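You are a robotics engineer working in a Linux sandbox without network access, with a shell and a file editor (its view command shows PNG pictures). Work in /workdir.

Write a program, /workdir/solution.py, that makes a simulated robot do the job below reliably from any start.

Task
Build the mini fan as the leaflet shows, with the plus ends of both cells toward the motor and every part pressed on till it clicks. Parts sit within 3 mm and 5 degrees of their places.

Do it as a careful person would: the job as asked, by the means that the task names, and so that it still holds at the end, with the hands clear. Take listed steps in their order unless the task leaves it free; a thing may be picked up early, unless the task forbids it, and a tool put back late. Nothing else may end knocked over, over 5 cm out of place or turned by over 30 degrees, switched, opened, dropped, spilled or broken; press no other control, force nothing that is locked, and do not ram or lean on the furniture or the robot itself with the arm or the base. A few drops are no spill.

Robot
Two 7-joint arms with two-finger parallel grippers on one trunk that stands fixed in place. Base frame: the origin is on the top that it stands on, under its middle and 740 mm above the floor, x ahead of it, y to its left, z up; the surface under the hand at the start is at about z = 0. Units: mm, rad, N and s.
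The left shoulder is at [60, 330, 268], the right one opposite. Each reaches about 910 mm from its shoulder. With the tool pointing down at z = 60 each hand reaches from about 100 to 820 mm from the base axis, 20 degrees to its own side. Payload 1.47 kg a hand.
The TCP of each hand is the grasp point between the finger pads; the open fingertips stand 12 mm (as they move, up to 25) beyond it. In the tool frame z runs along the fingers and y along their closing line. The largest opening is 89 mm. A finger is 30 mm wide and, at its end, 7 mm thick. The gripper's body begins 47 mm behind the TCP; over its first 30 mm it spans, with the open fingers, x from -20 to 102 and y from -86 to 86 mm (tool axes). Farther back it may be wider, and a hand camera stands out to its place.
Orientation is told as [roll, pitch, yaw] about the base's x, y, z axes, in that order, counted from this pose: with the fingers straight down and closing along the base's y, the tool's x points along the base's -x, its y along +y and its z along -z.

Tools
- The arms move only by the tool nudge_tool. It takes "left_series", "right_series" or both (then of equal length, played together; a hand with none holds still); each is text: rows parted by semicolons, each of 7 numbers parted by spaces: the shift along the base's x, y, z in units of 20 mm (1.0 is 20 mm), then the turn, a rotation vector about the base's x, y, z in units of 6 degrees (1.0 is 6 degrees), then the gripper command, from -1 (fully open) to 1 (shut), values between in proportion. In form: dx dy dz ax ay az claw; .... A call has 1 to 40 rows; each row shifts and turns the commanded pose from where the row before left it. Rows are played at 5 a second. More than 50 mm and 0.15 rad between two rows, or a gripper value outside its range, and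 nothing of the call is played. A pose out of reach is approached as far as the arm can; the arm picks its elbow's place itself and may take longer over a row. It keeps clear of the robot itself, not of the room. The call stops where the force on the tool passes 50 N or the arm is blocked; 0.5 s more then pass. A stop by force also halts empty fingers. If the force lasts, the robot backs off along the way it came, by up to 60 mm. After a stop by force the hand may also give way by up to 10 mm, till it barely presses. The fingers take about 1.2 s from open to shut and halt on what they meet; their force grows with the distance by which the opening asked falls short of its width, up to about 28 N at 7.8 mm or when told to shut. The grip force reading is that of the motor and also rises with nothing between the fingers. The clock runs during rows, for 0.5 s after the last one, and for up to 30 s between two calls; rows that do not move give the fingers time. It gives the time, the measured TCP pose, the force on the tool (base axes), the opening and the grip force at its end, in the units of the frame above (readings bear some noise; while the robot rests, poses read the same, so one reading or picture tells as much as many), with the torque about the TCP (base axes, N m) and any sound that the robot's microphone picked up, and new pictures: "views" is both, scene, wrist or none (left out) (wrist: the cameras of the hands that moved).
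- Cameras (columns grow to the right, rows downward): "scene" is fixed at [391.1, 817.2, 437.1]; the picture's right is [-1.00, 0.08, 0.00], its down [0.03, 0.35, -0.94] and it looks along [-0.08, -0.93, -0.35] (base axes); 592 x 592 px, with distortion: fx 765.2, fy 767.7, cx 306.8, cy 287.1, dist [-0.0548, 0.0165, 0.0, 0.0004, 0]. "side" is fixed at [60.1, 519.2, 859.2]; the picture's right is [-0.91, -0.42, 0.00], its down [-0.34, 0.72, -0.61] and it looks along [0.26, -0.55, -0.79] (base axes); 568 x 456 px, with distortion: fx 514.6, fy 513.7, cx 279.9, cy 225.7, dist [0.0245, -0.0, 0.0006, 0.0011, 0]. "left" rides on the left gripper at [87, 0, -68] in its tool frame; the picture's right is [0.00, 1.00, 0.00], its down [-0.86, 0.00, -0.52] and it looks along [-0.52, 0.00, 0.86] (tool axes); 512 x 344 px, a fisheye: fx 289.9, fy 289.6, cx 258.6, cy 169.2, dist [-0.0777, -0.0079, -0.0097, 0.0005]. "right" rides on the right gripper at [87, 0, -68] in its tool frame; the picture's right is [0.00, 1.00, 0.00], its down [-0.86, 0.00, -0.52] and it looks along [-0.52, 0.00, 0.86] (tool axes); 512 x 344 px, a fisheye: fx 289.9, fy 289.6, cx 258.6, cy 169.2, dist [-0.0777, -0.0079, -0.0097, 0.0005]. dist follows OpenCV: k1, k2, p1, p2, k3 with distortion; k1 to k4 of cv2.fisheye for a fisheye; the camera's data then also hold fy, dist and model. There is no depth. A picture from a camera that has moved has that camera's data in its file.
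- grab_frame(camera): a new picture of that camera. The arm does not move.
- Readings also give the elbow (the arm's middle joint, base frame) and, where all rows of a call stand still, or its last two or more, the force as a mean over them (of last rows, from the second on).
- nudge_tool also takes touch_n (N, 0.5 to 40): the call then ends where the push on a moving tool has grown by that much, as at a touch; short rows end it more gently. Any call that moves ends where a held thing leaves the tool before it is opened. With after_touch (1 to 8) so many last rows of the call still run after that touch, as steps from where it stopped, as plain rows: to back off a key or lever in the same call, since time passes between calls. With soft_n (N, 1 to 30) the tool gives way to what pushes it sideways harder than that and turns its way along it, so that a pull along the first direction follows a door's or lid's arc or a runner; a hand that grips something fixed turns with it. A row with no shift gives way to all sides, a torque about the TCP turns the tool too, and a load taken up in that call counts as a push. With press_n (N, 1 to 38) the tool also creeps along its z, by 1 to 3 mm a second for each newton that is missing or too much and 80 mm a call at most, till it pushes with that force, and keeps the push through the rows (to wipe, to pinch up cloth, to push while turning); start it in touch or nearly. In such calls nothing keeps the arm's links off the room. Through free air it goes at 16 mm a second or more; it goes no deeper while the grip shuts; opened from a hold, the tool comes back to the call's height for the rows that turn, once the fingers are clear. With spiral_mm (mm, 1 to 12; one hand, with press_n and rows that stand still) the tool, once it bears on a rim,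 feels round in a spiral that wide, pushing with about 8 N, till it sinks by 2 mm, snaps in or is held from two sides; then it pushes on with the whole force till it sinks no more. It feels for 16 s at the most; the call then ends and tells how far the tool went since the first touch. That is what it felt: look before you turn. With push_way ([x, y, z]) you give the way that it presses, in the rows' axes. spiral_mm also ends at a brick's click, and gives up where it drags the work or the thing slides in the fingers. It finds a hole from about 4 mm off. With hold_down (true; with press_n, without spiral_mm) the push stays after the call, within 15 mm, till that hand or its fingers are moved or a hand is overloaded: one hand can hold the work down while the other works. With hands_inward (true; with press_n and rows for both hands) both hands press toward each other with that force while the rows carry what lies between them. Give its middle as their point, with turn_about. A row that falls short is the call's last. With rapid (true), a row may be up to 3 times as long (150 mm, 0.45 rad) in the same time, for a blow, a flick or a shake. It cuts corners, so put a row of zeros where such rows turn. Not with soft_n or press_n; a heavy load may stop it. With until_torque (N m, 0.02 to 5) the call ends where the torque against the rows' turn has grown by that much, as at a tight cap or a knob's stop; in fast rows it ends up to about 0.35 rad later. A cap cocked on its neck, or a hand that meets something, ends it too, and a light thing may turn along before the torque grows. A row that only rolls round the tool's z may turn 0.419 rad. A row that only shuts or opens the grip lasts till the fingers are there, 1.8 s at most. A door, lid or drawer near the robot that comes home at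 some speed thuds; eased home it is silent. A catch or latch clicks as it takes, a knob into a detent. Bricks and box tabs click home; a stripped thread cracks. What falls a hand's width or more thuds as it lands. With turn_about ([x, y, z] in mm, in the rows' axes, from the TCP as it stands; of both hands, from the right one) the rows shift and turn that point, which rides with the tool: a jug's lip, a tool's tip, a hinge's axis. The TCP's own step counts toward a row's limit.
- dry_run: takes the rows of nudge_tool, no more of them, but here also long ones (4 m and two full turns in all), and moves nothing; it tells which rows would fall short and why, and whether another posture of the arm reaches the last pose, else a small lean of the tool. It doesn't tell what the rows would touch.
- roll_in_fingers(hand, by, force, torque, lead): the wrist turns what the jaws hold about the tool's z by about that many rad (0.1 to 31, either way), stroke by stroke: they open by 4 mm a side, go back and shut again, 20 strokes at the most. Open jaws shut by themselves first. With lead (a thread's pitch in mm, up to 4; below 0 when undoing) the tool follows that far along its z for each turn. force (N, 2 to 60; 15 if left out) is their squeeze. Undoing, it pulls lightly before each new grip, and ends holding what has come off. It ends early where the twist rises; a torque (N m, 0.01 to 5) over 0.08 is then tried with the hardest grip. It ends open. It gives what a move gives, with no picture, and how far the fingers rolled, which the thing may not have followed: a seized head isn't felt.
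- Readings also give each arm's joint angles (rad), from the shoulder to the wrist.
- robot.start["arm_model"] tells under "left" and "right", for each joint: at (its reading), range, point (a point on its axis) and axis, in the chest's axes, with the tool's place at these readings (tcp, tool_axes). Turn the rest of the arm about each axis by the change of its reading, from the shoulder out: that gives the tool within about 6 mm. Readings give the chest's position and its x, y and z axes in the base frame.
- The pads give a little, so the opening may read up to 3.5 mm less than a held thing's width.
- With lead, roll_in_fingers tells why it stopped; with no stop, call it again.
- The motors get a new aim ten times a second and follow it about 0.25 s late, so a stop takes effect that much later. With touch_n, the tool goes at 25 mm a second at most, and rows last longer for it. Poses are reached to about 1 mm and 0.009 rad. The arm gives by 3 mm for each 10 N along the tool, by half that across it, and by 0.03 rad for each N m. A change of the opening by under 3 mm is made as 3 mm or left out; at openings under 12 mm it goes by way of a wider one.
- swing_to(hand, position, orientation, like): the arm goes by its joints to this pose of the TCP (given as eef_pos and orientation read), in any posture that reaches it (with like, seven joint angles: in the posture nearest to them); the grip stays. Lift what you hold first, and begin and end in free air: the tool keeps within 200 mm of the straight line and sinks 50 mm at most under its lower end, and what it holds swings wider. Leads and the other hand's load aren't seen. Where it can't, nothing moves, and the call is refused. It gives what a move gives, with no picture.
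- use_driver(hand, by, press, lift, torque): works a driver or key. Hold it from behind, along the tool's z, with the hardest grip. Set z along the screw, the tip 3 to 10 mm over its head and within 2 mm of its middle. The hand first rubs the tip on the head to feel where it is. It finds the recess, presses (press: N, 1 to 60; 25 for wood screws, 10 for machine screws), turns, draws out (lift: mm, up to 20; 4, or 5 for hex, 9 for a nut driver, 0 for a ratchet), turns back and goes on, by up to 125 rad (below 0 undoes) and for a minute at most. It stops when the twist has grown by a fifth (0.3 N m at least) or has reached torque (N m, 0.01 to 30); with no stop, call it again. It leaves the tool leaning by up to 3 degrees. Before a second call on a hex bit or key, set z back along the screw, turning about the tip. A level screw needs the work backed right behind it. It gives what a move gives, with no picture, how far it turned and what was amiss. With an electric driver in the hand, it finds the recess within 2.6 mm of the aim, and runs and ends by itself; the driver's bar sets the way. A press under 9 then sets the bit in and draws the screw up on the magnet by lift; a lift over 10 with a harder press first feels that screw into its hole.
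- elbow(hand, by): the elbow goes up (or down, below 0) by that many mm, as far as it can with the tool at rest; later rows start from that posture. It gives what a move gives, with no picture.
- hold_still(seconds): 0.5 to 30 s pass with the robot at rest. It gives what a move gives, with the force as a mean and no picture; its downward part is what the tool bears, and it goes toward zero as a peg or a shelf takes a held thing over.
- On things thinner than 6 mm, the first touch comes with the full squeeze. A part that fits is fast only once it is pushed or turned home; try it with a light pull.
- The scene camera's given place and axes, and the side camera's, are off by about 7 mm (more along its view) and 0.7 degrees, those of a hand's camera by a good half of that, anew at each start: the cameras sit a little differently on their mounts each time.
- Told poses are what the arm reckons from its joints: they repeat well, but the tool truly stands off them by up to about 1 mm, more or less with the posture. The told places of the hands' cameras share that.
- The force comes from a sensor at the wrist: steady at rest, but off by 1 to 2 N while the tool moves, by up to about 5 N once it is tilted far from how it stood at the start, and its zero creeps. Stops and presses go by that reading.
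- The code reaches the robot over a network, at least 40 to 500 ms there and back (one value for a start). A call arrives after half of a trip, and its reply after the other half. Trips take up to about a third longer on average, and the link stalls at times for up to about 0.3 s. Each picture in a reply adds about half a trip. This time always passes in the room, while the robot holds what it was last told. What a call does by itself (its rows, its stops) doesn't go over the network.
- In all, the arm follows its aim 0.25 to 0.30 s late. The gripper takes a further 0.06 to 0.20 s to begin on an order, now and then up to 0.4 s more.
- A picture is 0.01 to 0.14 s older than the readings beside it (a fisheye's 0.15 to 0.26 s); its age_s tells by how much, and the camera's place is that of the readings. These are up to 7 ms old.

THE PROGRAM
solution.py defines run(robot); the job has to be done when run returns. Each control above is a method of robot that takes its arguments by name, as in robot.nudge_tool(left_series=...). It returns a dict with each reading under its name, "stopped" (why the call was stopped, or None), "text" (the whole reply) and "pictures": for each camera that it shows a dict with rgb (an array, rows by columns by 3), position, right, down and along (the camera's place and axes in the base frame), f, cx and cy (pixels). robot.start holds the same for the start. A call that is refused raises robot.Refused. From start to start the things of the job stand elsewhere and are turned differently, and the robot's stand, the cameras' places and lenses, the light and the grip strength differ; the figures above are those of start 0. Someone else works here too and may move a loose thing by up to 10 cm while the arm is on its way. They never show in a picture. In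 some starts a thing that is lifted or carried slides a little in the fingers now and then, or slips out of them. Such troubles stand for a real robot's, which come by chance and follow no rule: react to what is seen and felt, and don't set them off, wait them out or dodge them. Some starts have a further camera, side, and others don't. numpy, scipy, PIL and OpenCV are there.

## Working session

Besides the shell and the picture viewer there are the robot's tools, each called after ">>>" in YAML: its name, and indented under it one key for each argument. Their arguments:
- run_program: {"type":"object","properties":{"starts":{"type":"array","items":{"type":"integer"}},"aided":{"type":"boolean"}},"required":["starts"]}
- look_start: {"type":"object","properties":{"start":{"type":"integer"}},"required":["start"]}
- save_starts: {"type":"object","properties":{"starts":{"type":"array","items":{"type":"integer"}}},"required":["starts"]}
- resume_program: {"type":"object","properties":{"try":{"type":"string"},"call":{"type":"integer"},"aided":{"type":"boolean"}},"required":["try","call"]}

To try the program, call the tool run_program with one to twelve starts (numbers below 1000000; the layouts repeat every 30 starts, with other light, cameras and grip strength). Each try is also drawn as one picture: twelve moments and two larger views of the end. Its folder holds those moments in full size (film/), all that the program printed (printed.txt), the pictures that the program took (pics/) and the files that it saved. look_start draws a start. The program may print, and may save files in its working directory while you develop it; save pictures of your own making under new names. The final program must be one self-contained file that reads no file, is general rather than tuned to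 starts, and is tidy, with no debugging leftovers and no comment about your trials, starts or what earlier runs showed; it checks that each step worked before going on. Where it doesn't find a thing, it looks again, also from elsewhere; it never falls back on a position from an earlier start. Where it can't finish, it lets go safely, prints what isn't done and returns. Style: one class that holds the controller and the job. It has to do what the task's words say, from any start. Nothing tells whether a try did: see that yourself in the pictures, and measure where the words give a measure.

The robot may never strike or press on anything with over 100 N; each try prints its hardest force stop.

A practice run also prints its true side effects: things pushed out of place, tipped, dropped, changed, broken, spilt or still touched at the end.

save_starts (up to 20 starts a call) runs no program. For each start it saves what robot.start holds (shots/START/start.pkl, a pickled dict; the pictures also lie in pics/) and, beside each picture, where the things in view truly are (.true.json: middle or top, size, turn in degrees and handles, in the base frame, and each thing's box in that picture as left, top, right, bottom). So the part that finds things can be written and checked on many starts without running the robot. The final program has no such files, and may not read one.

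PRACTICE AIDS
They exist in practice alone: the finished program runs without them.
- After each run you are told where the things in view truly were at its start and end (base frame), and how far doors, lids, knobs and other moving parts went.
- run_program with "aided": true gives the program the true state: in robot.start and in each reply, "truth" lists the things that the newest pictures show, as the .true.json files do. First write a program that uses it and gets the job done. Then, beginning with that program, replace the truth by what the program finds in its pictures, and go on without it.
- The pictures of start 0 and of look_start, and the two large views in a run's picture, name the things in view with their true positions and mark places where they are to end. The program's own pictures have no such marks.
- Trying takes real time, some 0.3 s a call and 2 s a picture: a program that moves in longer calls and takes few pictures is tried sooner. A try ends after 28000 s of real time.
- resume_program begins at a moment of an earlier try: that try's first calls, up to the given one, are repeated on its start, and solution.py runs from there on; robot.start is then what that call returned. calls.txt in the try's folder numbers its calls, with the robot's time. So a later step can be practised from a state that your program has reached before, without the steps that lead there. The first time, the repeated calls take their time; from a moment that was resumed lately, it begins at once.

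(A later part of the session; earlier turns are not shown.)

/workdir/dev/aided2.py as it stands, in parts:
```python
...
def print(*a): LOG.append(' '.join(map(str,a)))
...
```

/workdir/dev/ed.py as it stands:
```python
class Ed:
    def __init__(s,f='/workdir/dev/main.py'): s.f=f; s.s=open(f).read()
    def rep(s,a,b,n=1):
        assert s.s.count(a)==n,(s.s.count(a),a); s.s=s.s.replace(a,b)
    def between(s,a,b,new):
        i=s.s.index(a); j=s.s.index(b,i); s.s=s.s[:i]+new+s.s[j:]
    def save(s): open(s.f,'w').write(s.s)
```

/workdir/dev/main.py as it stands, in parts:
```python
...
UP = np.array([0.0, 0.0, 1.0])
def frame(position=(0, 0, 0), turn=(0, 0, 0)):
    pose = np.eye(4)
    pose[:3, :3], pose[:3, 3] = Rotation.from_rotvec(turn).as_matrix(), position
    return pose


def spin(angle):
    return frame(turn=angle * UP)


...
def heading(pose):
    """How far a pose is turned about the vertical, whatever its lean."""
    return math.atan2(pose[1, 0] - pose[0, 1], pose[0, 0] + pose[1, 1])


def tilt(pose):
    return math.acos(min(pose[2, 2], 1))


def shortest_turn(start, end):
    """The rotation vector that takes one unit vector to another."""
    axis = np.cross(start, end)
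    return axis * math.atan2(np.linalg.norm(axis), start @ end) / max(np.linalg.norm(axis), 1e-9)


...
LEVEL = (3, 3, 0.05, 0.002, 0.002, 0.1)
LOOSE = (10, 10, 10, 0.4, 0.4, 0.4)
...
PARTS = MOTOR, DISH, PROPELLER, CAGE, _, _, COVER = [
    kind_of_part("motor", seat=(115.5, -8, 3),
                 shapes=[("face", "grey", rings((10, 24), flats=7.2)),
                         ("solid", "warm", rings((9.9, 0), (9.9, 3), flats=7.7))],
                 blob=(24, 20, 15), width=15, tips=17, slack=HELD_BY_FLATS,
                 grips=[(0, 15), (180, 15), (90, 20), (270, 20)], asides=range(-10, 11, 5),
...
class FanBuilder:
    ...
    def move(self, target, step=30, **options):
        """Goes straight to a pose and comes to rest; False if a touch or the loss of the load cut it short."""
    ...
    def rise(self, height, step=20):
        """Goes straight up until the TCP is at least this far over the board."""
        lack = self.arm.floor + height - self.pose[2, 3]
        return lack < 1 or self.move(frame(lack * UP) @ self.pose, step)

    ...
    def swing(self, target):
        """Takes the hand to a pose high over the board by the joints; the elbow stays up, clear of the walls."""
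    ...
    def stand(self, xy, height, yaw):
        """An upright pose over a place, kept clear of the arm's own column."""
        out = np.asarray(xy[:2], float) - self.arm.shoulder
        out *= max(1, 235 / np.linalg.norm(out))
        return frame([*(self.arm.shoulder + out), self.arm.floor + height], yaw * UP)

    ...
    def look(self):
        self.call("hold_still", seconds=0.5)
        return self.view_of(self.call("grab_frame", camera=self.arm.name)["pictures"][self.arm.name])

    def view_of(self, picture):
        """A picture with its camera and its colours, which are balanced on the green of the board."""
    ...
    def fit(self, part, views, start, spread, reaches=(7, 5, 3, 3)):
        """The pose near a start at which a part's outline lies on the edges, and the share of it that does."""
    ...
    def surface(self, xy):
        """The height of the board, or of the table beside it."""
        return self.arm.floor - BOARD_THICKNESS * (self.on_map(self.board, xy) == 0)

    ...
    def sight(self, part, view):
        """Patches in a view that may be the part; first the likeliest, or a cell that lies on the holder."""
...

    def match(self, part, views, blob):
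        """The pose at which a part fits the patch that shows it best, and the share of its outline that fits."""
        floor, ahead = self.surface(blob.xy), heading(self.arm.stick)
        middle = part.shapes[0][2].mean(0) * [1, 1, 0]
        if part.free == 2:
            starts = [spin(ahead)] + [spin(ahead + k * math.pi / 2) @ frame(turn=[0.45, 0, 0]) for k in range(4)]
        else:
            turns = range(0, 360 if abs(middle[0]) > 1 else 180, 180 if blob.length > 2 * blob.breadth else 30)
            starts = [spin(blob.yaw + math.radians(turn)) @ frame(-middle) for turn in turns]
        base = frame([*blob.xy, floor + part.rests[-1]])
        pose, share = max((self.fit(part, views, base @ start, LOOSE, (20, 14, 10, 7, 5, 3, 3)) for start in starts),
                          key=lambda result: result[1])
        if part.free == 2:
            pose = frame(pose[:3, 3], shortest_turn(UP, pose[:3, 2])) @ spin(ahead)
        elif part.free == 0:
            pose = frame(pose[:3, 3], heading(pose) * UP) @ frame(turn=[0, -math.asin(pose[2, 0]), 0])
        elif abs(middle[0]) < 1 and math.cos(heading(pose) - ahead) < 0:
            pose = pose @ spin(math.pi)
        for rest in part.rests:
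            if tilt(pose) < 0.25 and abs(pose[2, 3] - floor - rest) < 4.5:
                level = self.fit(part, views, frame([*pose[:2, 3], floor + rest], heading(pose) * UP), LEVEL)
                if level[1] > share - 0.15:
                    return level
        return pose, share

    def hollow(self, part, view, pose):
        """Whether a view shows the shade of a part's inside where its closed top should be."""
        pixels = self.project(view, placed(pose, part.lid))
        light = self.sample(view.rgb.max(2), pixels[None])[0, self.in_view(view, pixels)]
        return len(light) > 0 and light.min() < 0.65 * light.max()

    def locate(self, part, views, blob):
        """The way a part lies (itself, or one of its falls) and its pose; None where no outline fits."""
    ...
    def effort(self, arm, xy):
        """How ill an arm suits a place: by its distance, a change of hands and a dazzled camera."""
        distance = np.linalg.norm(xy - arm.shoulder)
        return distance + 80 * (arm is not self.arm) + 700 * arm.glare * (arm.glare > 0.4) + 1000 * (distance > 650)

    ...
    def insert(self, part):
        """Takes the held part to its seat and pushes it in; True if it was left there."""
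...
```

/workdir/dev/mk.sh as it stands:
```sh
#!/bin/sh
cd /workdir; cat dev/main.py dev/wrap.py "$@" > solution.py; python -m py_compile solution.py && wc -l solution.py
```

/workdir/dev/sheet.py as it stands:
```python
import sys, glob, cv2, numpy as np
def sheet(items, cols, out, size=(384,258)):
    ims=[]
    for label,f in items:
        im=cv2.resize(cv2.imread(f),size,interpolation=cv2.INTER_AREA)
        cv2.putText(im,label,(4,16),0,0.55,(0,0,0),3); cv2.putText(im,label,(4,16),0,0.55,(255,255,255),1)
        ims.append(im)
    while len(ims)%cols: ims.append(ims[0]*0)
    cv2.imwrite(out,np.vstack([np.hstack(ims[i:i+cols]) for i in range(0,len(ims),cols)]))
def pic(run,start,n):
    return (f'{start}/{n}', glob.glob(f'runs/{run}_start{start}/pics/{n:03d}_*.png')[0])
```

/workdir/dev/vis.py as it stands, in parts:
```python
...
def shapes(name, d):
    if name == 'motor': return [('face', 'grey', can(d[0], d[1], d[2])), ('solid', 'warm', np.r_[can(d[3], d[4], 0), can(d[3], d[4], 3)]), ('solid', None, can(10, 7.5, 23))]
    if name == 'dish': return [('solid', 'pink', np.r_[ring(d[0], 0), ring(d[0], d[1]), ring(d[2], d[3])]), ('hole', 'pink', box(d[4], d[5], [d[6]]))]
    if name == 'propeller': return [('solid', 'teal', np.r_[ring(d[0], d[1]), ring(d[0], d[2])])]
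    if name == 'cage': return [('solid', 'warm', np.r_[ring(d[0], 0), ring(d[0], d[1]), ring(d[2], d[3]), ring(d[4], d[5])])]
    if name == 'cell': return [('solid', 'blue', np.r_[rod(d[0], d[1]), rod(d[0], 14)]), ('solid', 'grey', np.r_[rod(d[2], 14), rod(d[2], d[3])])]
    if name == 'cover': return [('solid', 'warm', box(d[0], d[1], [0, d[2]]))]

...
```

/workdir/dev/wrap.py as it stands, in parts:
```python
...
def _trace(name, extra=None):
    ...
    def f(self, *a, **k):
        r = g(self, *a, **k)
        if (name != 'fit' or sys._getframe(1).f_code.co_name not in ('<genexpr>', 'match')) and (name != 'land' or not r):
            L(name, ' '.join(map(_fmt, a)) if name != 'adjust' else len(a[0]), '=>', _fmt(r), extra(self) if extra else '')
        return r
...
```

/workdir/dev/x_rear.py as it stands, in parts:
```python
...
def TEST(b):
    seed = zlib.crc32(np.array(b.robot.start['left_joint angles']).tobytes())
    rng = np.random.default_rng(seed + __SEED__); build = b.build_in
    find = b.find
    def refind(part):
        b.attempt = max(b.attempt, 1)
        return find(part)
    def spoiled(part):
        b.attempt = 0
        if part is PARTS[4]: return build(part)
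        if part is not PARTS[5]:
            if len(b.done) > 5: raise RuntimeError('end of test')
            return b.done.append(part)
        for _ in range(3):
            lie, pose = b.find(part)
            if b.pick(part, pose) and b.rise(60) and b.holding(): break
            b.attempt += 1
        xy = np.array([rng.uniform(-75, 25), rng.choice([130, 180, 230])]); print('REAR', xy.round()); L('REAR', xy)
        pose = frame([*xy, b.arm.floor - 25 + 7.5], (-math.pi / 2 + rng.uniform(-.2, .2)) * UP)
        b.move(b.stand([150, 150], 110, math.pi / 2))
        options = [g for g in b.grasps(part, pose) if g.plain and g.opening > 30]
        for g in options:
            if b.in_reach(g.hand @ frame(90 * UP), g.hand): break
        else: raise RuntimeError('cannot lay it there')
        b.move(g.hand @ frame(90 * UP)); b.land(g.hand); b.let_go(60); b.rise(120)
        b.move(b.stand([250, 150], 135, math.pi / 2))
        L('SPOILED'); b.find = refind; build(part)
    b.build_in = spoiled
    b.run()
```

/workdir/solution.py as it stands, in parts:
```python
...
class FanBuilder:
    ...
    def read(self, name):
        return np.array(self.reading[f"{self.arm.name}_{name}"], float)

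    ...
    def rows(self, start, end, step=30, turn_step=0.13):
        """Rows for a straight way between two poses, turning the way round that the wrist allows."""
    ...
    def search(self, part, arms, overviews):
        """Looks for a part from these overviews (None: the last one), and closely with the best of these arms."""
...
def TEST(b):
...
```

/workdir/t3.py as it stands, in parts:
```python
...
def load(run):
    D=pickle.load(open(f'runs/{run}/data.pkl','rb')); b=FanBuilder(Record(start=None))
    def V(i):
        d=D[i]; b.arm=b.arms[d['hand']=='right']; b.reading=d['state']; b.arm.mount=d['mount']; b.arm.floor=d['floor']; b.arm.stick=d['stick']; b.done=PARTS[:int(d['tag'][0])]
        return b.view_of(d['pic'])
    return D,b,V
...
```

```bash
cd /workdir && python - <<'EOF'
import glob,re,os,collections
nat=0; rows=[]
for d in sorted(glob.glob('runs/0*_start*')):
    if not os.path.exists(d+'/log.txt') or not os.path.exists(d+'/solution.py'): continue
    src=open(d+'/solution.py').read()
    if 'def TEST' in src or 'class FanBuilder' not in src: continue
    log=open(d+'/log.txt').read()
    if 'first cell' not in log: continue
    nat+=1
    seen=[]
    for l in log.splitlines():
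        m=re.search(r'pic \d+ ([45])_(\w+) (.*)',l)
        if m and m.group(2) in('overview','search','find','survey'):
            for p in re.findall(r'\(\[([-\d.]+), ([-\d.]+), ([-\d.]+)\]',m.group(3)):
                p=tuple(round(float(v)) for v in p)
                home=p[0] in(215,265,315) and p[1]%50==30
                if not home and p[2]<42 and not any(abs(p[0]-q[0])+abs(p[1]-q[1])<8 for q in seen): seen.append(p)
    lost=len(re.findall(r'insert \w+ cell => False',log))
    if seen or lost: rows.append((d[5:],lost,seen[:4],re.findall(r'END done (\d)',log)))
print(nat)
for r in rows: print(*r)
EOF
sed -n '/REAR/,/SPOILED/p' runs/040_start127/log.txt | cut -c1-200 | grep -v "fall short" | tail -5; grep -A1 "start1" seq39.txt | grep -oE "runs.*" | tr '\n' ' '
```

```text
37
017_start8 1 [] ['5']
020_start4 2 [(245, 129, 32), (273, 124, 32)] ['7']
020_start7 1 [(527, 52, 7)] ['5']
020_start8 1 [(265, 279, 32)] ['7']
028_start50 1 [(265, 228, 32)] ['7']
028_start52 0 [(312, 148, 32)] ['7']
035_start87 1 [(76, 135, 7), (253, 131, 32)] ['7']
198.8 REAR [-17.87194072 230.        ]
218.2 SPOILED
runs/039_start124 88 runs/039_start125 67 runs/039_start126 72 runs/039_start127 65 runs/039_start128 71 runs/039_start129 68 runs/039_start130 80 runs/039_start131 67 runs/039_start132 124 runs/039_start133 64 runs/039_start134 64 runs/039_start135 71 
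```

```bash
cd /workdir && sed -n '/SPOILED/,$p' runs/040_start127/log.txt | grep -E "pic|!!|locate|pick" | grep -v "fall short" | cut -c1-170 | sed -n '1p;8,16p'; python - <<'EOF'
import sys; sys.path.insert(0,'dev')
from ed import Ed
e=Ed()
e.between('    def survey(self, part, xy):','    def effort(self, arm, xy):','''    def viewpoint(self, xy, height, ahead=0):
        """A pose for a close look at a place; one that lies back by the trunk is looked at from in front."""
        if xy[0] > TRUNK_FRONT:
            return self.stand(xy + [0, ahead * self.arm.side], height, self.arm.side * math.pi / 2)
        pose = self.stand([TRUNK_FRONT + 40, xy[1]], height + 45, 0)
        x, y = xy - pose[:2, 3]
        return pose @ spin(math.atan2(y, x))

    def survey(self, part, xy):
        """Locates a part from two close views of a place."""
        self.swing(self.viewpoint(xy, 120, ahead=min(85 - part.blob[1] / 2, 55)))
        above = self.look()
        blobs = [blob for blob in self.sight(part, above) if np.linalg.norm(blob.xy - xy) < 30]
        if not blobs:
            return None
        self.move(self.viewpoint(blobs[0].xy, 75))
        self.near_views = [above, self.look()]
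        return self.locate(part, self.near_views, blobs[0])

''')
e.rep('''        """Takes the hand to a pose high over the board by the joints; the elbow stays up, clear of the walls."""
        self.rise(135)
''','''        """Takes the hand to a pose high over the board by the joints; the elbow stays up, clear of the walls."""
        self.rise(135)
        if self.pose[0, 3] < TRUNK_FRONT:
            self.move(self.stand([TRUNK_FRONT + 80, self.pose[1, 3]], 135, heading(self.pose)))
''')
e.rep('''FULL_OPENING = 88.7
''','''TRUNK_FRONT = 70
FULL_OPENING = 88.7
''')
e.save()
EOF
sed 's/__SEED__/1/' dev/x_rear.py > /tmp/x.py; sh dev/mk.sh /tmp/x.py
```

```text
225.9    pic 28 5_overview [([-15.0, 231.0, 7.0], -80.0, 11, -1.0), ([360.0, 52.0, 45.0], -91.0, 2, 37.0)]
258.4    pic 35 5_overview [([-15.0, 231.0, 7.0], -80.0, 11, -1.0), ([360.0, 52.0, 45.0], -91.0, 2, 37.0)]
265.1    pic 36 5_overview [([-15.0, 231.0, 7.0], -80.0, 11, -1.0), ([360.0, 52.0, 45.0], -91.0, 2, 37.0)]
269.5    pic 37 5_survey [([-15.0, 231.0, 7.0], -80.0, 11, -1.0), ([360.0, 52.0, 45.0], -91.0, 2, 37.0)]
272.8    pic 38 5_survey [([-15.0, 231.0, 7.0], -80.0, 11, -1.0), ([360.0, 52.0, 45.0], -91.0, 2, 37.0)]
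272.8 locate second cell [view,view] blob[-16.0, 239.0]40x17 => [second cell,P(-15.9,231.1,7.2|-0.0,-0.0,-80.8)] 
277.9    !! nudge_tool left hand out of reach, approached as far as the arm can: row 5 (row 5: joint 1, 4 at its end (1 is at the shoulder); short by 8.0 mm and 0.0 rad)
280.2 pick second cell P(-15.9,231.1,7.2|-0.0,-0.0,-80.8) => False EMPTY
290.0    pic 39 5_overview [([-15.0, 231.0, 7.0], -80.0, 11, -1.0), ([360.0, 52.0, 45.0], -91.0, 2, 37.0)]
293.3    pic 40 5_overview [([-15.0, 231.0, 7.0], -80.0, 11, -1.0), ([360.0, 52.0, 45.0], -91.0, 2, 37.0)]
1196 solution.py
```

>>> run_program:
  starts: [130,132,101,102,119,127]
  aided: true

```text
start 130: the program ran to its end; ended at 723 s after 498 calls; force stops 0; side effects: none; picture: runs/041_start130/film.png
truly, at the start (base frame, mm): fan motor middle [280.0, -195.0, 42.0], turned -90.0 degrees; guard dish middle [285.0, -270.0, 31.0], turned -90.0 degrees; fan propeller middle [370.0, -190.0, 41.0], turned -90.0 degrees; guard cage middle [385.0, -270.0, 36.0], turned -90.0 degrees; blue cell middle [265.0, 180.0, 32.0], turned -90.0 degrees; blue cell middle [315.0, 180.0, 32.0], turned -90.0 degrees; battery cover middle [420.0, 180.0, 35.0], turned -90.0 degrees; mini fan leaflet middle [618.0, -61.0, 133.0], turned -88.0 degrees; fan stick middle [358.0, -5.0, 38.0], turned -90.0 degrees; mini fan board middle [350.0, -25.0, 21.0], turned -90.0 degrees
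truly, at the end (base frame, mm): fan motor middle [280.0, -195.0, 42.0], turned -90.0 degrees; guard dish middle [285.0, -270.0, 31.0], turned -90.0 degrees; fan propeller middle [370.0, -190.0, 41.0], turned -90.0 degrees; guard cage middle [385.0, -270.0, 36.0], turned -90.0 degrees; blue cell middle [360.0, 2.0, 45.0], turned -90.0 degrees; blue cell middle [359.0, 58.0, 44.0], turned -90.0 degrees; battery cover middle [420.0, 180.0, 35.0], turned -90.0 degrees
REAR [-28. 180.]
Stopped: end of test. Not fitted: cover

start 132: the program ran to its end; ended at 396 s after 316 calls; force stops 0; side effects: none; picture: runs/041_start132/film.png
truly, at the start (base frame, mm): fan motor middle [280.0, -145.0, 42.0], turned -90.0 degrees; guard dish middle [285.0, -220.0, 31.0], turned -90.0 degrees; fan propeller middle [370.0, -140.0, 41.0], turned -90.0 degrees; guard cage middle [385.0, -220.0, 36.0], turned -90.0 degrees; blue cell middle [265.0, 230.0, 32.0], turned -90.0 degrees; blue cell middle [315.0, 230.0, 32.0], turned -90.0 degrees; battery cover middle [420.0, 230.0, 35.0], turned -90.0 degrees; fan stick middle [357.0, 45.0, 38.0], turned -90.0 degrees; mini fan board middle [350.0, 25.0, 21.0], turned -90.0 degrees; mini fan leaflet middle [625.0, 76.0, 133.0], turned -89.0 degrees
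truly, at the end (base frame, mm): fan motor middle [280.0, -145.0, 42.0], turned -90.0 degrees; guard dish middle [285.0, -220.0, 31.0], turned -90.0 degrees; fan propeller middle [370.0, -140.0, 41.0], turned -90.0 degrees; guard cage middle [385.0, -220.0, 36.0], turned -90.0 degrees; blue cell middle [43.0, 44.0, 7.0], turned -78.0 degrees; blue cell middle [360.0, 51.0, 44.0], turned -90.0 degrees; battery cover middle [420.0, 230.0, 35.0], turned -90.0 degrees
Stopped: the second cell is out of reach. Not fitted: second cell, cover

start 101: the program ran to its end; ended at 362 s after 296 calls; force stops 0; side effects: none; picture: runs/041_start101/film.png
truly, at the start (base frame, mm): fan motor middle [280.0, -145.0, 42.0], turned -90.0 degrees; guard dish middle [285.0, -220.0, 31.0], turned -90.0 degrees; fan propeller middle [370.0, -140.0, 41.0], turned -90.0 degrees; guard cage middle [385.0, -220.0, 36.0], turned -90.0 degrees; blue cell middle [265.0, 230.0, 32.0], turned -90.0 degrees; blue cell middle [315.0, 230.0, 32.0], turned -90.0 degrees; battery cover middle [420.0, 230.0, 35.0], turned -90.0 degrees; fan stick middle [357.0, 45.0, 38.0], turned -90.0 degrees; mini fan board middle [350.0, 25.0, 21.0], turned -90.0 degrees; mini fan leaflet middle [613.0, 20.0, 133.0], turned -91.0 degrees
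truly, at the end (base frame, mm): fan motor middle [280.0, -145.0, 42.0], turned -90.0 degrees; guard dish middle [285.0, -220.0, 31.0], turned -90.0 degrees; fan propeller middle [370.0, -140.0, 41.0], turned -90.0 degrees; guard cage middle [385.0, -220.0, 36.0], turned -90.0 degrees; blue cell middle [360.0, 51.0, 44.0], turned -90.0 degrees; blue cell middle [-1.0, 229.0, 7.0], turned -87.0 degrees; battery cover middle [420.0, 230.0, 35.0], turned -90.0 degrees
REAR [-10. 230.]
Stopped: the second cell is out of reach. Not fitted: second cell, cover

start 102: the program ran to its end; ended at 358 s after 377 calls; force stops 0; side effects: none; picture: runs/041_start102/film.png
truly, at the start (base frame, mm): fan motor middle [280.0, -145.0, 42.0], turned -90.0 degrees; guard dish middle [285.0, -220.0, 31.0], turned -90.0 degrees; fan propeller middle [370.0, -140.0, 41.0], turned -90.0 degrees; guard cage middle [385.0, -220.0, 36.0], turned -90.0 degrees; blue cell middle [265.0, 230.0, 32.0], turned -90.0 degrees; blue cell middle [315.0, 230.0, 32.0], turned -90.0 degrees; battery cover middle [420.0, 230.0, 35.0], turned -90.0 degrees; fan stick middle [357.0, 45.0, 38.0], turned -90.0 degrees; mini fan board middle [350.0, 25.0, 21.0], turned -90.0 degrees; mini fan leaflet middle [625.0, 76.0, 133.0], turned -89.0 degrees
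truly, at the end (base frame, mm): fan motor middle [280.0, -145.0, 42.0], turned -90.0 degrees; guard dish middle [285.0, -220.0, 31.0], turned -90.0 degrees; fan propeller middle [370.0, -140.0, 41.0], turned -90.0 degrees; guard cage middle [385.0, -220.0, 36.0], turned -90.0 degrees; blue cell middle [-45.0, 232.0, 7.0], turned -97.0 degrees; blue cell middle [360.0, 51.0, 45.0], turned -89.0 degrees; battery cover middle [420.0, 230.0, 35.0], turned -90.0 degrees
REAR [-46. 230.]
Stopped: the second cell is out of reach. Not fitted: second cell, cover

start 119: the program ran to its end; ended at 349 s after 258 calls; force stops 0; side effects: none; picture: runs/041_start119/film.png
truly, at the start (base frame, mm): fan motor middle [280.0, -145.0, 42.0], turned -90.0 degrees; guard dish middle [285.0, -220.0, 31.0], turned -90.0 degrees; fan propeller middle [370.0, -140.0, 41.0], turned -90.0 degrees; guard cage middle [385.0, -220.0, 36.0], turned -90.0 degrees; blue cell middle [265.0, 230.0, 32.0], turned -90.0 degrees; blue cell middle [315.0, 230.0, 32.0], turned -90.0 degrees; battery cover middle [420.0, 230.0, 35.0], turned -90.0 degrees; fan stick middle [357.0, 45.0, 38.0], turned -90.0 degrees; mini fan board middle [350.0, 25.0, 21.0], turned -90.0 degrees; mini fan leaflet middle [626.0, 49.0, 133.0], turned -88.0 degrees
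truly, at the end (base frame, mm): fan motor middle [280.0, -145.0, 42.0], turned -90.0 degrees; guard dish middle [285.0, -220.0, 31.0], turned -90.0 degrees; fan propeller middle [370.0, -140.0, 41.0], turned -90.0 degrees; guard cage middle [385.0, -220.0, 36.0], turned -90.0 degrees; blue cell middle [360.0, 52.0, 45.0], turned -91.0 degrees; blue cell middle [360.0, 108.0, 45.0], turned -90.0 degrees; battery cover middle [420.0, 230.0, 35.0], turned -90.0 degrees
REAR [-32. 180.]
Stopped: end of test. Not fitted: cover

start 127: the program ran to its end; ended at 303 s after 304 calls; force stops 0; side effects: none; picture: runs/041_start127/film.png
truly, at the start (base frame, mm): fan motor middle [280.0, -145.0, 42.0], turned -90.0 degrees; guard dish middle [285.0, -220.0, 31.0], turned -90.0 degrees; fan propeller middle [370.0, -140.0, 41.0], turned -90.0 degrees; guard cage middle [385.0, -220.0, 36.0], turned -90.0 degrees; blue cell middle [265.0, 230.0, 32.0], turned -90.0 degrees; blue cell middle [315.0, 230.0, 32.0], turned -90.0 degrees; battery cover middle [420.0, 230.0, 35.0], turned -90.0 degrees; fan stick middle [357.0, 45.0, 38.0], turned -90.0 degrees; mini fan board middle [350.0, 25.0, 21.0], turned -90.0 degrees; mini fan leaflet middle [630.0, 54.0, 133.0], turned -88.0 degrees
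truly, at the end (base frame, mm): fan motor middle [280.0, -145.0, 42.0], turned -90.0 degrees; guard dish middle [285.0, -220.0, 31.0], turned -90.0 degrees; fan propeller middle [370.0, -140.0, 41.0], turned -90.0 degrees; guard cage middle [385.0, -220.0, 36.0], turned -90.0 degrees; blue cell middle [360.0, 52.0, 44.0], turned -90.0 degrees; blue cell middle [-12.0, 232.0, 7.0], turned -80.0 degrees; battery cover middle [420.0, 230.0, 35.0], turned -90.0 degrees
REAR [-18. 230.]
Stopped: the second cell is out of reach. Not fitted: second cell, cover
```

```bash
cd /workdir && for s in 101 102 127 132; do echo "== $s"; sed -n '/REAR/,/SPOILED/p' runs/041_start$s/log.txt | grep -c "fall short"; grep -E "locate" runs/041_start$s/log.txt | tail -1 | cut -c1-170;  tac runs/041_start$s/log.txt | sed '/locate/q' | tac | grep "fall short" | sed -E 's/.*fall short: (row [0-9, ]+) \(row [0-9]+: ([^;]*); short by ([0-9.]+) mm and ([0-9.]+) rad.*/\2/' | sort | uniq -c;  tac runs/041_start$s/log.txt | sed '/locate/q' | tac | grep "fall short" | sed -n '1p;30p' | cut -c18-220; done
```

```text
== 101
2
325.9 locate second cell [view,view] blob[-3.0, 239.0]41x18 => [second cell,P(-2.4,242.3,7.4|0.0,17.1,111.7)] 
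      6 joint 1, 4 at its end (1 is at the shoulder)
     74 the arm would meet the robot's body
un left hand would fall short: row 4, 5, 6 (row 4: the arm would meet the robot's body; short by 8.0 mm and 0.017 rad; no clear posture reaches the last pose from here)
un left hand would fall short: row 4, 5, 6 (row 4: the arm would meet the robot's body; short by 5.0 mm and 0.017 rad; no clear posture reaches the last pose from here)
== 102
2
344.9 locate second cell [view,view] blob[-45.0, 238.0]42x20 => [second cell,P(-44.1,240.8,8.0|0.0,14.5,103.4)] 
      8 joint 1, 2, 4 at its end (1 is at the shoulder)
     21 joint 1, 4 at its end (1 is at the shoulder)
     51 the arm would meet the robot's body
un left hand would fall short: row 4, 5, 6 (row 4: joint 1, 4 at its end (1 is at the shoulder); short by 37.0 mm and 0.122 rad; no clear posture reaches the last pose from here; it does with the tool tu
un left hand would fall short: row 4, 5, 6 (row 4: joint 1, 2, 4 at its end (1 is at the shoulder); short by 46.0 mm and 0.14 rad; no clear posture reaches the last pose from here; it does with the tool 
== 127
2
285.0 locate second cell [view,view] blob[-13.0, 243.0]39x19 => [second cell,P(-13.8,245.5,7.7|0.0,17.4,118.3)] 
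     80 the arm would meet the robot's body
un left hand would fall short: row 4, 5, 6 (row 4: the arm would meet the robot's body; short by 23.0 mm and 0.052 rad; no clear posture reaches the last pose from here)
un left hand would fall short: row 4, 5, 6 (row 4: the arm would meet the robot's body; short by 23.0 mm and 0.07 rad; no clear posture reaches the last pose from here)
== 132
0
355.3 locate second cell [view,view] blob[42.0, 51.0]39x18 => [second cell,P(42.6,44.1,7.1|0.0,-0.0,-77.8)] 
     80 the arm would meet the robot's body
un left hand would fall short: row 2, 3, 4 (row 2: the arm would meet the robot's body; short by 10.0 mm and 0.14 rad; no clear posture reaches the last pose from here)
un left hand would fall short: row 2, 3, 4 (row 2: the arm would meet the robot's body; short by 9.0 mm and 0.122 rad; no clear posture reaches the last pose from here)
```

```bash
cd /workdir && python - <<'EOF'
import sys,glob,os; sys.path.insert(0,'dev')
from sheet import *
items=[]
for s in (101,127):
    fs=sorted(glob.glob(f'runs/041_start{s}/pics/*_left.png'))[-2:]
    items+=[(f'{s}/'+os.path.basename(f)[:3],f) for f in fs]
sheet(items,2,'m1.png',(512,344))
EOF
```

```text
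(no output)
```

View /workdir/m1.png

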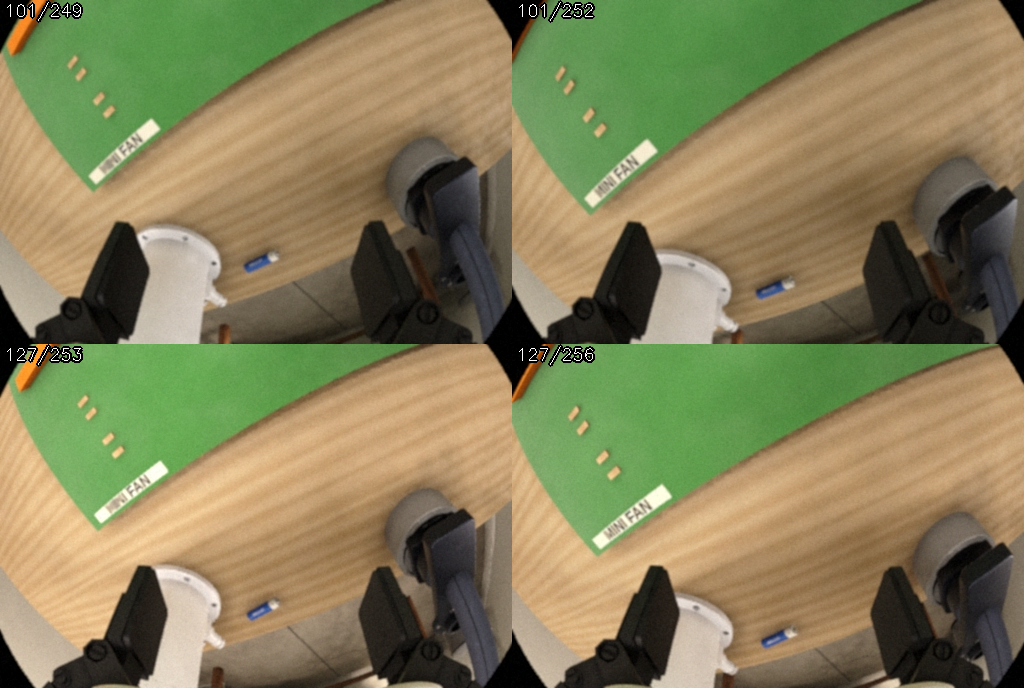

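```bash
cd /workdir && cat > dev/rear.py <<'EOF'
import sys, pickle, numpy as np, math
sys.path.insert(0,'dev')
from main import *
class Rob: start={}
def P(x): return '(%.0f,%.0f,%.0f|%.0f,%.0f)'%(*x[:3,3],math.degrees(tilt(x)),math.degrees(heading(x)))
for s in sys.argv[2:]:
    D=pickle.load(open(f'runs/{sys.argv[1]}_start{s}/data.pkl','rb'))
    ks=[k for k,d in enumerate(D) if d['tag']=='5_survey' and d['pic']['position'][2]>190 and d['state']['left_eef_pos'][0]<160 and D[k-1]['tag']=='5_survey']
    for k in ks[:2]:
        b=FanBuilder(Rob()); a=b.arm; a.mount,a.floor,a.stick=D[k]['mount'],D[k]['floor'],D[k]['stick']
        b.board[300:600,300:800]=1
        views=[]
        for d in D[k-1:k+1]: b.reading=d['state']; views.append(b.view_of(d['pic']))
        part=PARTS[5]; tr=[t for t in D[k]['truth'] if 'cell' in t['name'] and t['centre'][2]<20][0]
        blob=min(b.sight(part,views[0]),key=lambda q:np.linalg.norm(q.xy-tr['centre'][:2]))
        print(s,'true',tr['centre'],tr['yaw'],'blob',blob.xy.round(),round(math.degrees(blob.yaw)),'match',P(b.match(part,views,blob)[0]))
        for turn in (0,math.pi):
            st=frame([*blob.xy,a.floor-25+7])@spin(blob.yaw+turn)@frame([5.5,0,0])
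            for name,sp,re in (('loose',LOOSE,(20,14,10,7,5,3,3)),('loose short',LOOSE,(7,5,3,3)),('level',LEVEL,(7,5,3,3))):
                p,sh=b.fit(part,views,st,sp,re); print('    ',name,P(p),'%.2f'%sh,end=';')
            print()
EOF
python dev/rear.py 041 101 102 127 130 119
```

```text
130 true [-31.0, 179.0, 7.0] 94.0 blob [-28. 173.] 94 match (-29,176,8|0,95)
     loose (-31,177,5|3,98) 0.92;     loose short (-31,177,5|3,98) 0.92;     level (-29,176,8|0,95) 0.90;
     loose (-31,167,4|18,-104) 0.70;     loose short (-30,166,5|16,-102) 0.71;     level (-28,163,8|0,-87) 0.51;
130 true [17.0, 165.0, 7.0] 116.0 blob [ 21. 160.] 116 match (18,163,8|0,117)
     loose (17,163,7|3,118) 0.94;     loose short (17,163,7|3,118) 0.95;     level (18,163,8|0,117) 0.95;
     loose (21,152,4|18,-74) 0.57;     loose short (21,152,4|18,-74) 0.57;     level (25,148,8|0,-65) 0.45;
119 true [-33.0, 180.0, 7.0] 90.0 blob [-34. 178.] 90 match (-35,182,7|0,90)
     loose (-36,183,6|1,91) 0.91;     loose short (-36,183,6|1,91) 0.91;     level (-35,182,7|0,90) 0.90;
     loose (-38,172,5|18,-110) 0.71;     loose short (-38,172,5|17,-110) 0.70;     level (-35,168,7|0,-92) 0.49;
```

```bash
cd /workdir && sed -i "s/\['left_eef_pos'\]\[0\]<160/['left_eef_pos'][0]<200 and d['state']['left_eef_pos'][2]<160/" dev/rear.py && python dev/rear.py 041 101 102 127; sed -n '/SPOILED/,$p' runs/041_start130/log.txt | grep -E "locate|pick|insert|!!" | grep -v "fall short" | cut -c1-150 | head -12
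```

```text
101 true [-1.0, 229.0, 7.0] -87.0 blob [ -3. 239.] 94 match (-2,242,7|17,112)
     loose (-2,242,7|17,112) 0.78;     loose short (-2,242,8|17,112) 0.79;     level (-3,240,7|0,93) 0.66;
     loose (-5,232,4|2,-86) 0.75;     loose short (-5,232,4|2,-86) 0.76;     level (-2,231,7|0,-87) 0.77;
102 true [-45.0, 232.0, 7.0] -97.0 blob [-45. 238.] 81 match (-50,233,4|6,-106)
     loose (-45,241,8|15,103) 0.67;     loose short (-46,242,7|15,103) 0.68;     level (-44,240,7|0,82) 0.58;
     loose (-50,233,4|6,-106) 0.75;     loose short (-50,233,4|6,-106) 0.75;     level (-46,230,7|0,-99) 0.59;
102 true [-45.0, 232.0, 7.0] -97.0 blob [-45. 238.] 83 match (-44,241,8|15,103)
     loose (-44,241,8|15,103) 0.69;     loose short (-44,241,8|15,103) 0.68;     level (-45,240,7|0,82) 0.61;
     loose (-50,232,4|2,-100) 0.69;     loose short (-50,232,5|2,-99) 0.69;     level (-46,230,7|0,-98) 0.66;
127 true [-12.0, 232.0, 7.0] -80.0 blob [-13. 243.] 96 match (-14,245,8|17,118)
     loose (-14,245,8|18,118) 0.82;     loose short (-14,246,8|18,118) 0.82;     level (-14,243,7|0,99) 0.66;
     loose (-15,234,5|1,-79) 0.74;     loose short (-15,234,5|1,-79) 0.74;     level (-12,233,7|0,-81) 0.75;
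330.4 locate second cell [view,view] blob[-28.0, 173.0]42x18 => [second cell,P(-29.1,176.0,7.5|-0.0,0.0,95.3)] 
339.3    pic 42 5_pick [([360.0, 2.0, 45.0], -90.0, 2, 38.0), ([-31.0, 179.0, 7.0], 94.0, 17, -2.0)]
342.4    pic 43 5_pick [([360.0, 2.0, 45.0], -90.0, 2, 38.0), ([-29.0, 179.0, 7.0], 95.0, 12, -1.0)]
342.4 pick second cell P(-29.1,176.0,7.5|-0.0,0.0,95.3) => True P(1.0,-0.2,-21.4|0.0,0.0,0.1) P(-30.1,175.9,29.0|-1.8,0.0,95.3) w14.1 True
344.7    !! nudge_tool stopped in row 6 (left hand): the held thing left the tool; the commanded pose is now the measured one
346.4 insert second cell => False 
402.0 locate second cell [view,view] blob[21.0, 160.0]46x17 => [second cell,P(18.2,162.7,7.5|-0.0,0.0,116.7)] 
411.4    pic 55 5_pick [([360.0, 2.0, 45.0], -90.0, 2, 38.0), ([-36.0, 174.0, 7.0], 177.0, 169, -1.0)]
411.4 pick second cell P(18.2,162.7,7.5|-0.0,0.0,116.7) => False EMPTY
474.7 locate second cell [view,view] blob[-29.0, 172.0]50x14 => [second cell,P(-32.9,170.8,7.5|0.0,0.0,176.8)] 
488.2    pic 67 5_pick [([360.0, 2.0, 45.0], -90.0, 2, 38.0), ([-36.0, 174.0, 7.0], 177.0, 169, -1.0)]
488.2 pick second cell P(-32.9,170.8,7.5|0.0,0.0,176.8) => False EMPTY
```

```bash
cd /workdir && python - <<'EOF'
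import sys; sys.path.insert(0,'dev')
from ed import Ed
e=Ed()
e.between('    def match(self, part, views, blob):','    def hollow(self, part, view, pose):','''    def settle(self, part, views, start, floor):
        """Fits a part from a rough pose, level on its floor where that fits nearly as well; as fit gives."""
        pose, share = self.fit(part, views, start, LOOSE, (20, 14, 10, 7, 5, 3, 3))
        ahead = heading(self.arm.stick)
        if part.free == 2:
            pose = frame(pose[:3, 3], shortest_turn(UP, pose[:3, 2])) @ spin(ahead)
        elif part.free == 0:
            pose = frame(pose[:3, 3], heading(pose) * UP) @ frame(turn=[0, -math.asin(pose[2, 0]), 0])
        elif abs(part.shapes[0][2][:, 0].mean()) < 1 and math.cos(heading(pose) - ahead) < 0:
            pose = pose @ spin(math.pi)
        for rest in part.rests:
            if tilt(pose) < 0.25 and abs(pose[2, 3] - floor - rest) < 4.5:
                level = self.fit(part, views, frame([*pose[:2, 3], floor + rest], heading(pose) * UP), LEVEL)
                if level[1] > share - 0.15:
                    return level
        return pose, share

    def match(self, part, views, blob):
        """The pose at which a part fits the patch that shows it best, and the share of its outline that fits."""
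        floor, ahead = self.surface(blob.xy), heading(self.arm.stick)
        middle = part.shapes[0][2].mean(0) * [1, 1, 0]
        if part.free == 2:
            starts = [spin(ahead)] + [spin(ahead + k * math.pi / 2) @ frame(turn=[0.45, 0, 0]) for k in range(4)]
        else:
            turns = range(0, 360 if abs(middle[0]) > 1 else 180, 180 if blob.length > 2 * blob.breadth else 30)
            starts = [spin(blob.yaw + math.radians(turn)) @ frame(-middle) for turn in turns]
        base = frame([*blob.xy, floor + part.rests[-1]])
        return max((self.settle(part, views, base @ start, floor) for start in starts),
                   key=lambda result: result[1] + 0.1 * (part.free == 0 and tilt(result[0]) < 0.001))

''')
e.rep('''nearly as well; as fit gives."""''','''nearly as well."""''')
e.save()
EOF
sed -i "s/not in ('<genexpr>', 'match')/not in ('<genexpr>', 'match', 'settle')/" dev/wrap.py
python dev/rear.py 041 101 102 127 | grep true; awk 'length>120' dev/main.py; sed 's/__SEED__/1/' dev/x_rear.py > /tmp/x.py; sh dev/mk.sh /tmp/x.py
```

```text
101 true [-1.0, 229.0, 7.0] -87.0 blob [ -3. 239.] 94 match (-3,231,7|0,-87)
102 true [-45.0, 232.0, 7.0] -97.0 blob [-45. 238.] 81 match (-50,233,4|6,-106)
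102 true [-45.0, 232.0, 7.0] -97.0 blob [-45. 238.] 83 match (-47,230,7|0,-101)
127 true [-12.0, 232.0, 7.0] -80.0 blob [-13. 243.] 96 match (-12,233,7|0,-80)
1201 solution.py
```

>>> run_program:
  starts: [101,102,127]
  aided: true

```text
start 101: the program ran to its end; ended at 370 s after 302 calls; force stops 0; side effects: none; picture: runs/042_start101/film.png
truly, at the start (base frame, mm): fan motor middle [280.0, -145.0, 42.0], turned -90.0 degrees; guard dish middle [285.0, -220.0, 31.0], turned -90.0 degrees; fan propeller middle [370.0, -140.0, 41.0], turned -90.0 degrees; guard cage middle [385.0, -220.0, 36.0], turned -90.0 degrees; blue cell middle [265.0, 230.0, 32.0], turned -90.0 degrees; blue cell middle [315.0, 230.0, 32.0], turned -90.0 degrees; battery cover middle [420.0, 230.0, 35.0], turned -90.0 degrees; fan stick middle [357.0, 45.0, 38.0], turned -90.0 degrees; mini fan board middle [350.0, 25.0, 21.0], turned -90.0 degrees; mini fan leaflet middle [613.0, 20.0, 133.0], turned -91.0 degrees
truly, at the end (base frame, mm): fan motor middle [280.0, -145.0, 42.0], turned -90.0 degrees; guard dish middle [285.0, -220.0, 31.0], turned -90.0 degrees; fan propeller middle [370.0, -140.0, 41.0], turned -90.0 degrees; guard cage middle [385.0, -220.0, 36.0], turned -90.0 degrees; blue cell middle [0.0, 229.0, 7.0], turned -87.0 degrees; blue cell middle [359.0, 52.0, 44.0], turned -90.0 degrees; battery cover middle [420.0, 230.0, 35.0], turned -90.0 degrees
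REAR [-10. 230.]
Stopped: the second cell is out of reach. Not fitted: second cell, cover

start 102: the program ran to its end; ended at 300 s after 324 calls; force stops 0; side effects: none; picture: runs/042_start102/film.png
truly, at the start (base frame, mm): fan motor middle [280.0, -145.0, 42.0], turned -90.0 degrees; guard dish middle [285.0, -220.0, 31.0], turned -90.0 degrees; fan propeller middle [370.0, -140.0, 41.0], turned -90.0 degrees; guard cage middle [385.0, -220.0, 36.0], turned -90.0 degrees; blue cell middle [265.0, 230.0, 32.0], turned -90.0 degrees; blue cell middle [315.0, 230.0, 32.0], turned -90.0 degrees; battery cover middle [420.0, 230.0, 35.0], turned -90.0 degrees; fan stick middle [357.0, 45.0, 38.0], turned -90.0 degrees; mini fan board middle [350.0, 25.0, 21.0], turned -90.0 degrees; mini fan leaflet middle [625.0, 76.0, 133.0], turned -89.0 degrees
truly, at the end (base frame, mm): fan motor middle [280.0, -145.0, 42.0], turned -90.0 degrees; guard dish middle [285.0, -220.0, 31.0], turned -90.0 degrees; fan propeller middle [370.0, -140.0, 41.0], turned -90.0 degrees; guard cage middle [385.0, -220.0, 36.0], turned -90.0 degrees; blue cell middle [360.0, 51.0, 44.0], turned -90.0 degrees; blue cell middle [-46.0, 231.0, 7.0], turned -97.0 degrees; battery cover middle [420.0, 230.0, 35.0], turned -90.0 degrees
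REAR [-46. 230.]
Stopped: the second cell is out of reach. Not fitted: second cell, cover

start 127: the program ran to its end; ended at 362 s after 278 calls; force stops 0; side effects: none; picture: runs/042_start127/film.png
truly, at the start (base frame, mm): fan motor middle [280.0, -145.0, 42.0], turned -90.0 degrees; guard dish middle [285.0, -220.0, 31.0], turned -90.0 degrees; fan propeller middle [370.0, -140.0, 41.0], turned -90.0 degrees; guard cage middle [385.0, -220.0, 36.0], turned -90.0 degrees; blue cell middle [265.0, 230.0, 32.0], turned -90.0 degrees; blue cell middle [315.0, 230.0, 32.0], turned -90.0 degrees; battery cover middle [420.0, 230.0, 35.0], turned -90.0 degrees; fan stick middle [357.0, 45.0, 38.0], turned -90.0 degrees; mini fan board middle [350.0, 25.0, 21.0], turned -90.0 degrees; mini fan leaflet middle [630.0, 54.0, 133.0], turned -88.0 degrees
truly, at the end (base frame, mm): fan motor middle [280.0, -145.0, 42.0], turned -90.0 degrees; guard dish middle [285.0, -220.0, 31.0], turned -90.0 degrees; fan propeller middle [370.0, -140.0, 41.0], turned -90.0 degrees; guard cage middle [385.0, -220.0, 36.0], turned -90.0 degrees; blue cell middle [360.0, 51.0, 45.0], turned -90.0 degrees; blue cell middle [360.0, 107.0, 44.0], turned -90.0 degrees; battery cover middle [420.0, 230.0, 35.0], turned -90.0 degrees
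REAR [-18. 230.]
Stopped: end of test. Not fitted: cover
```

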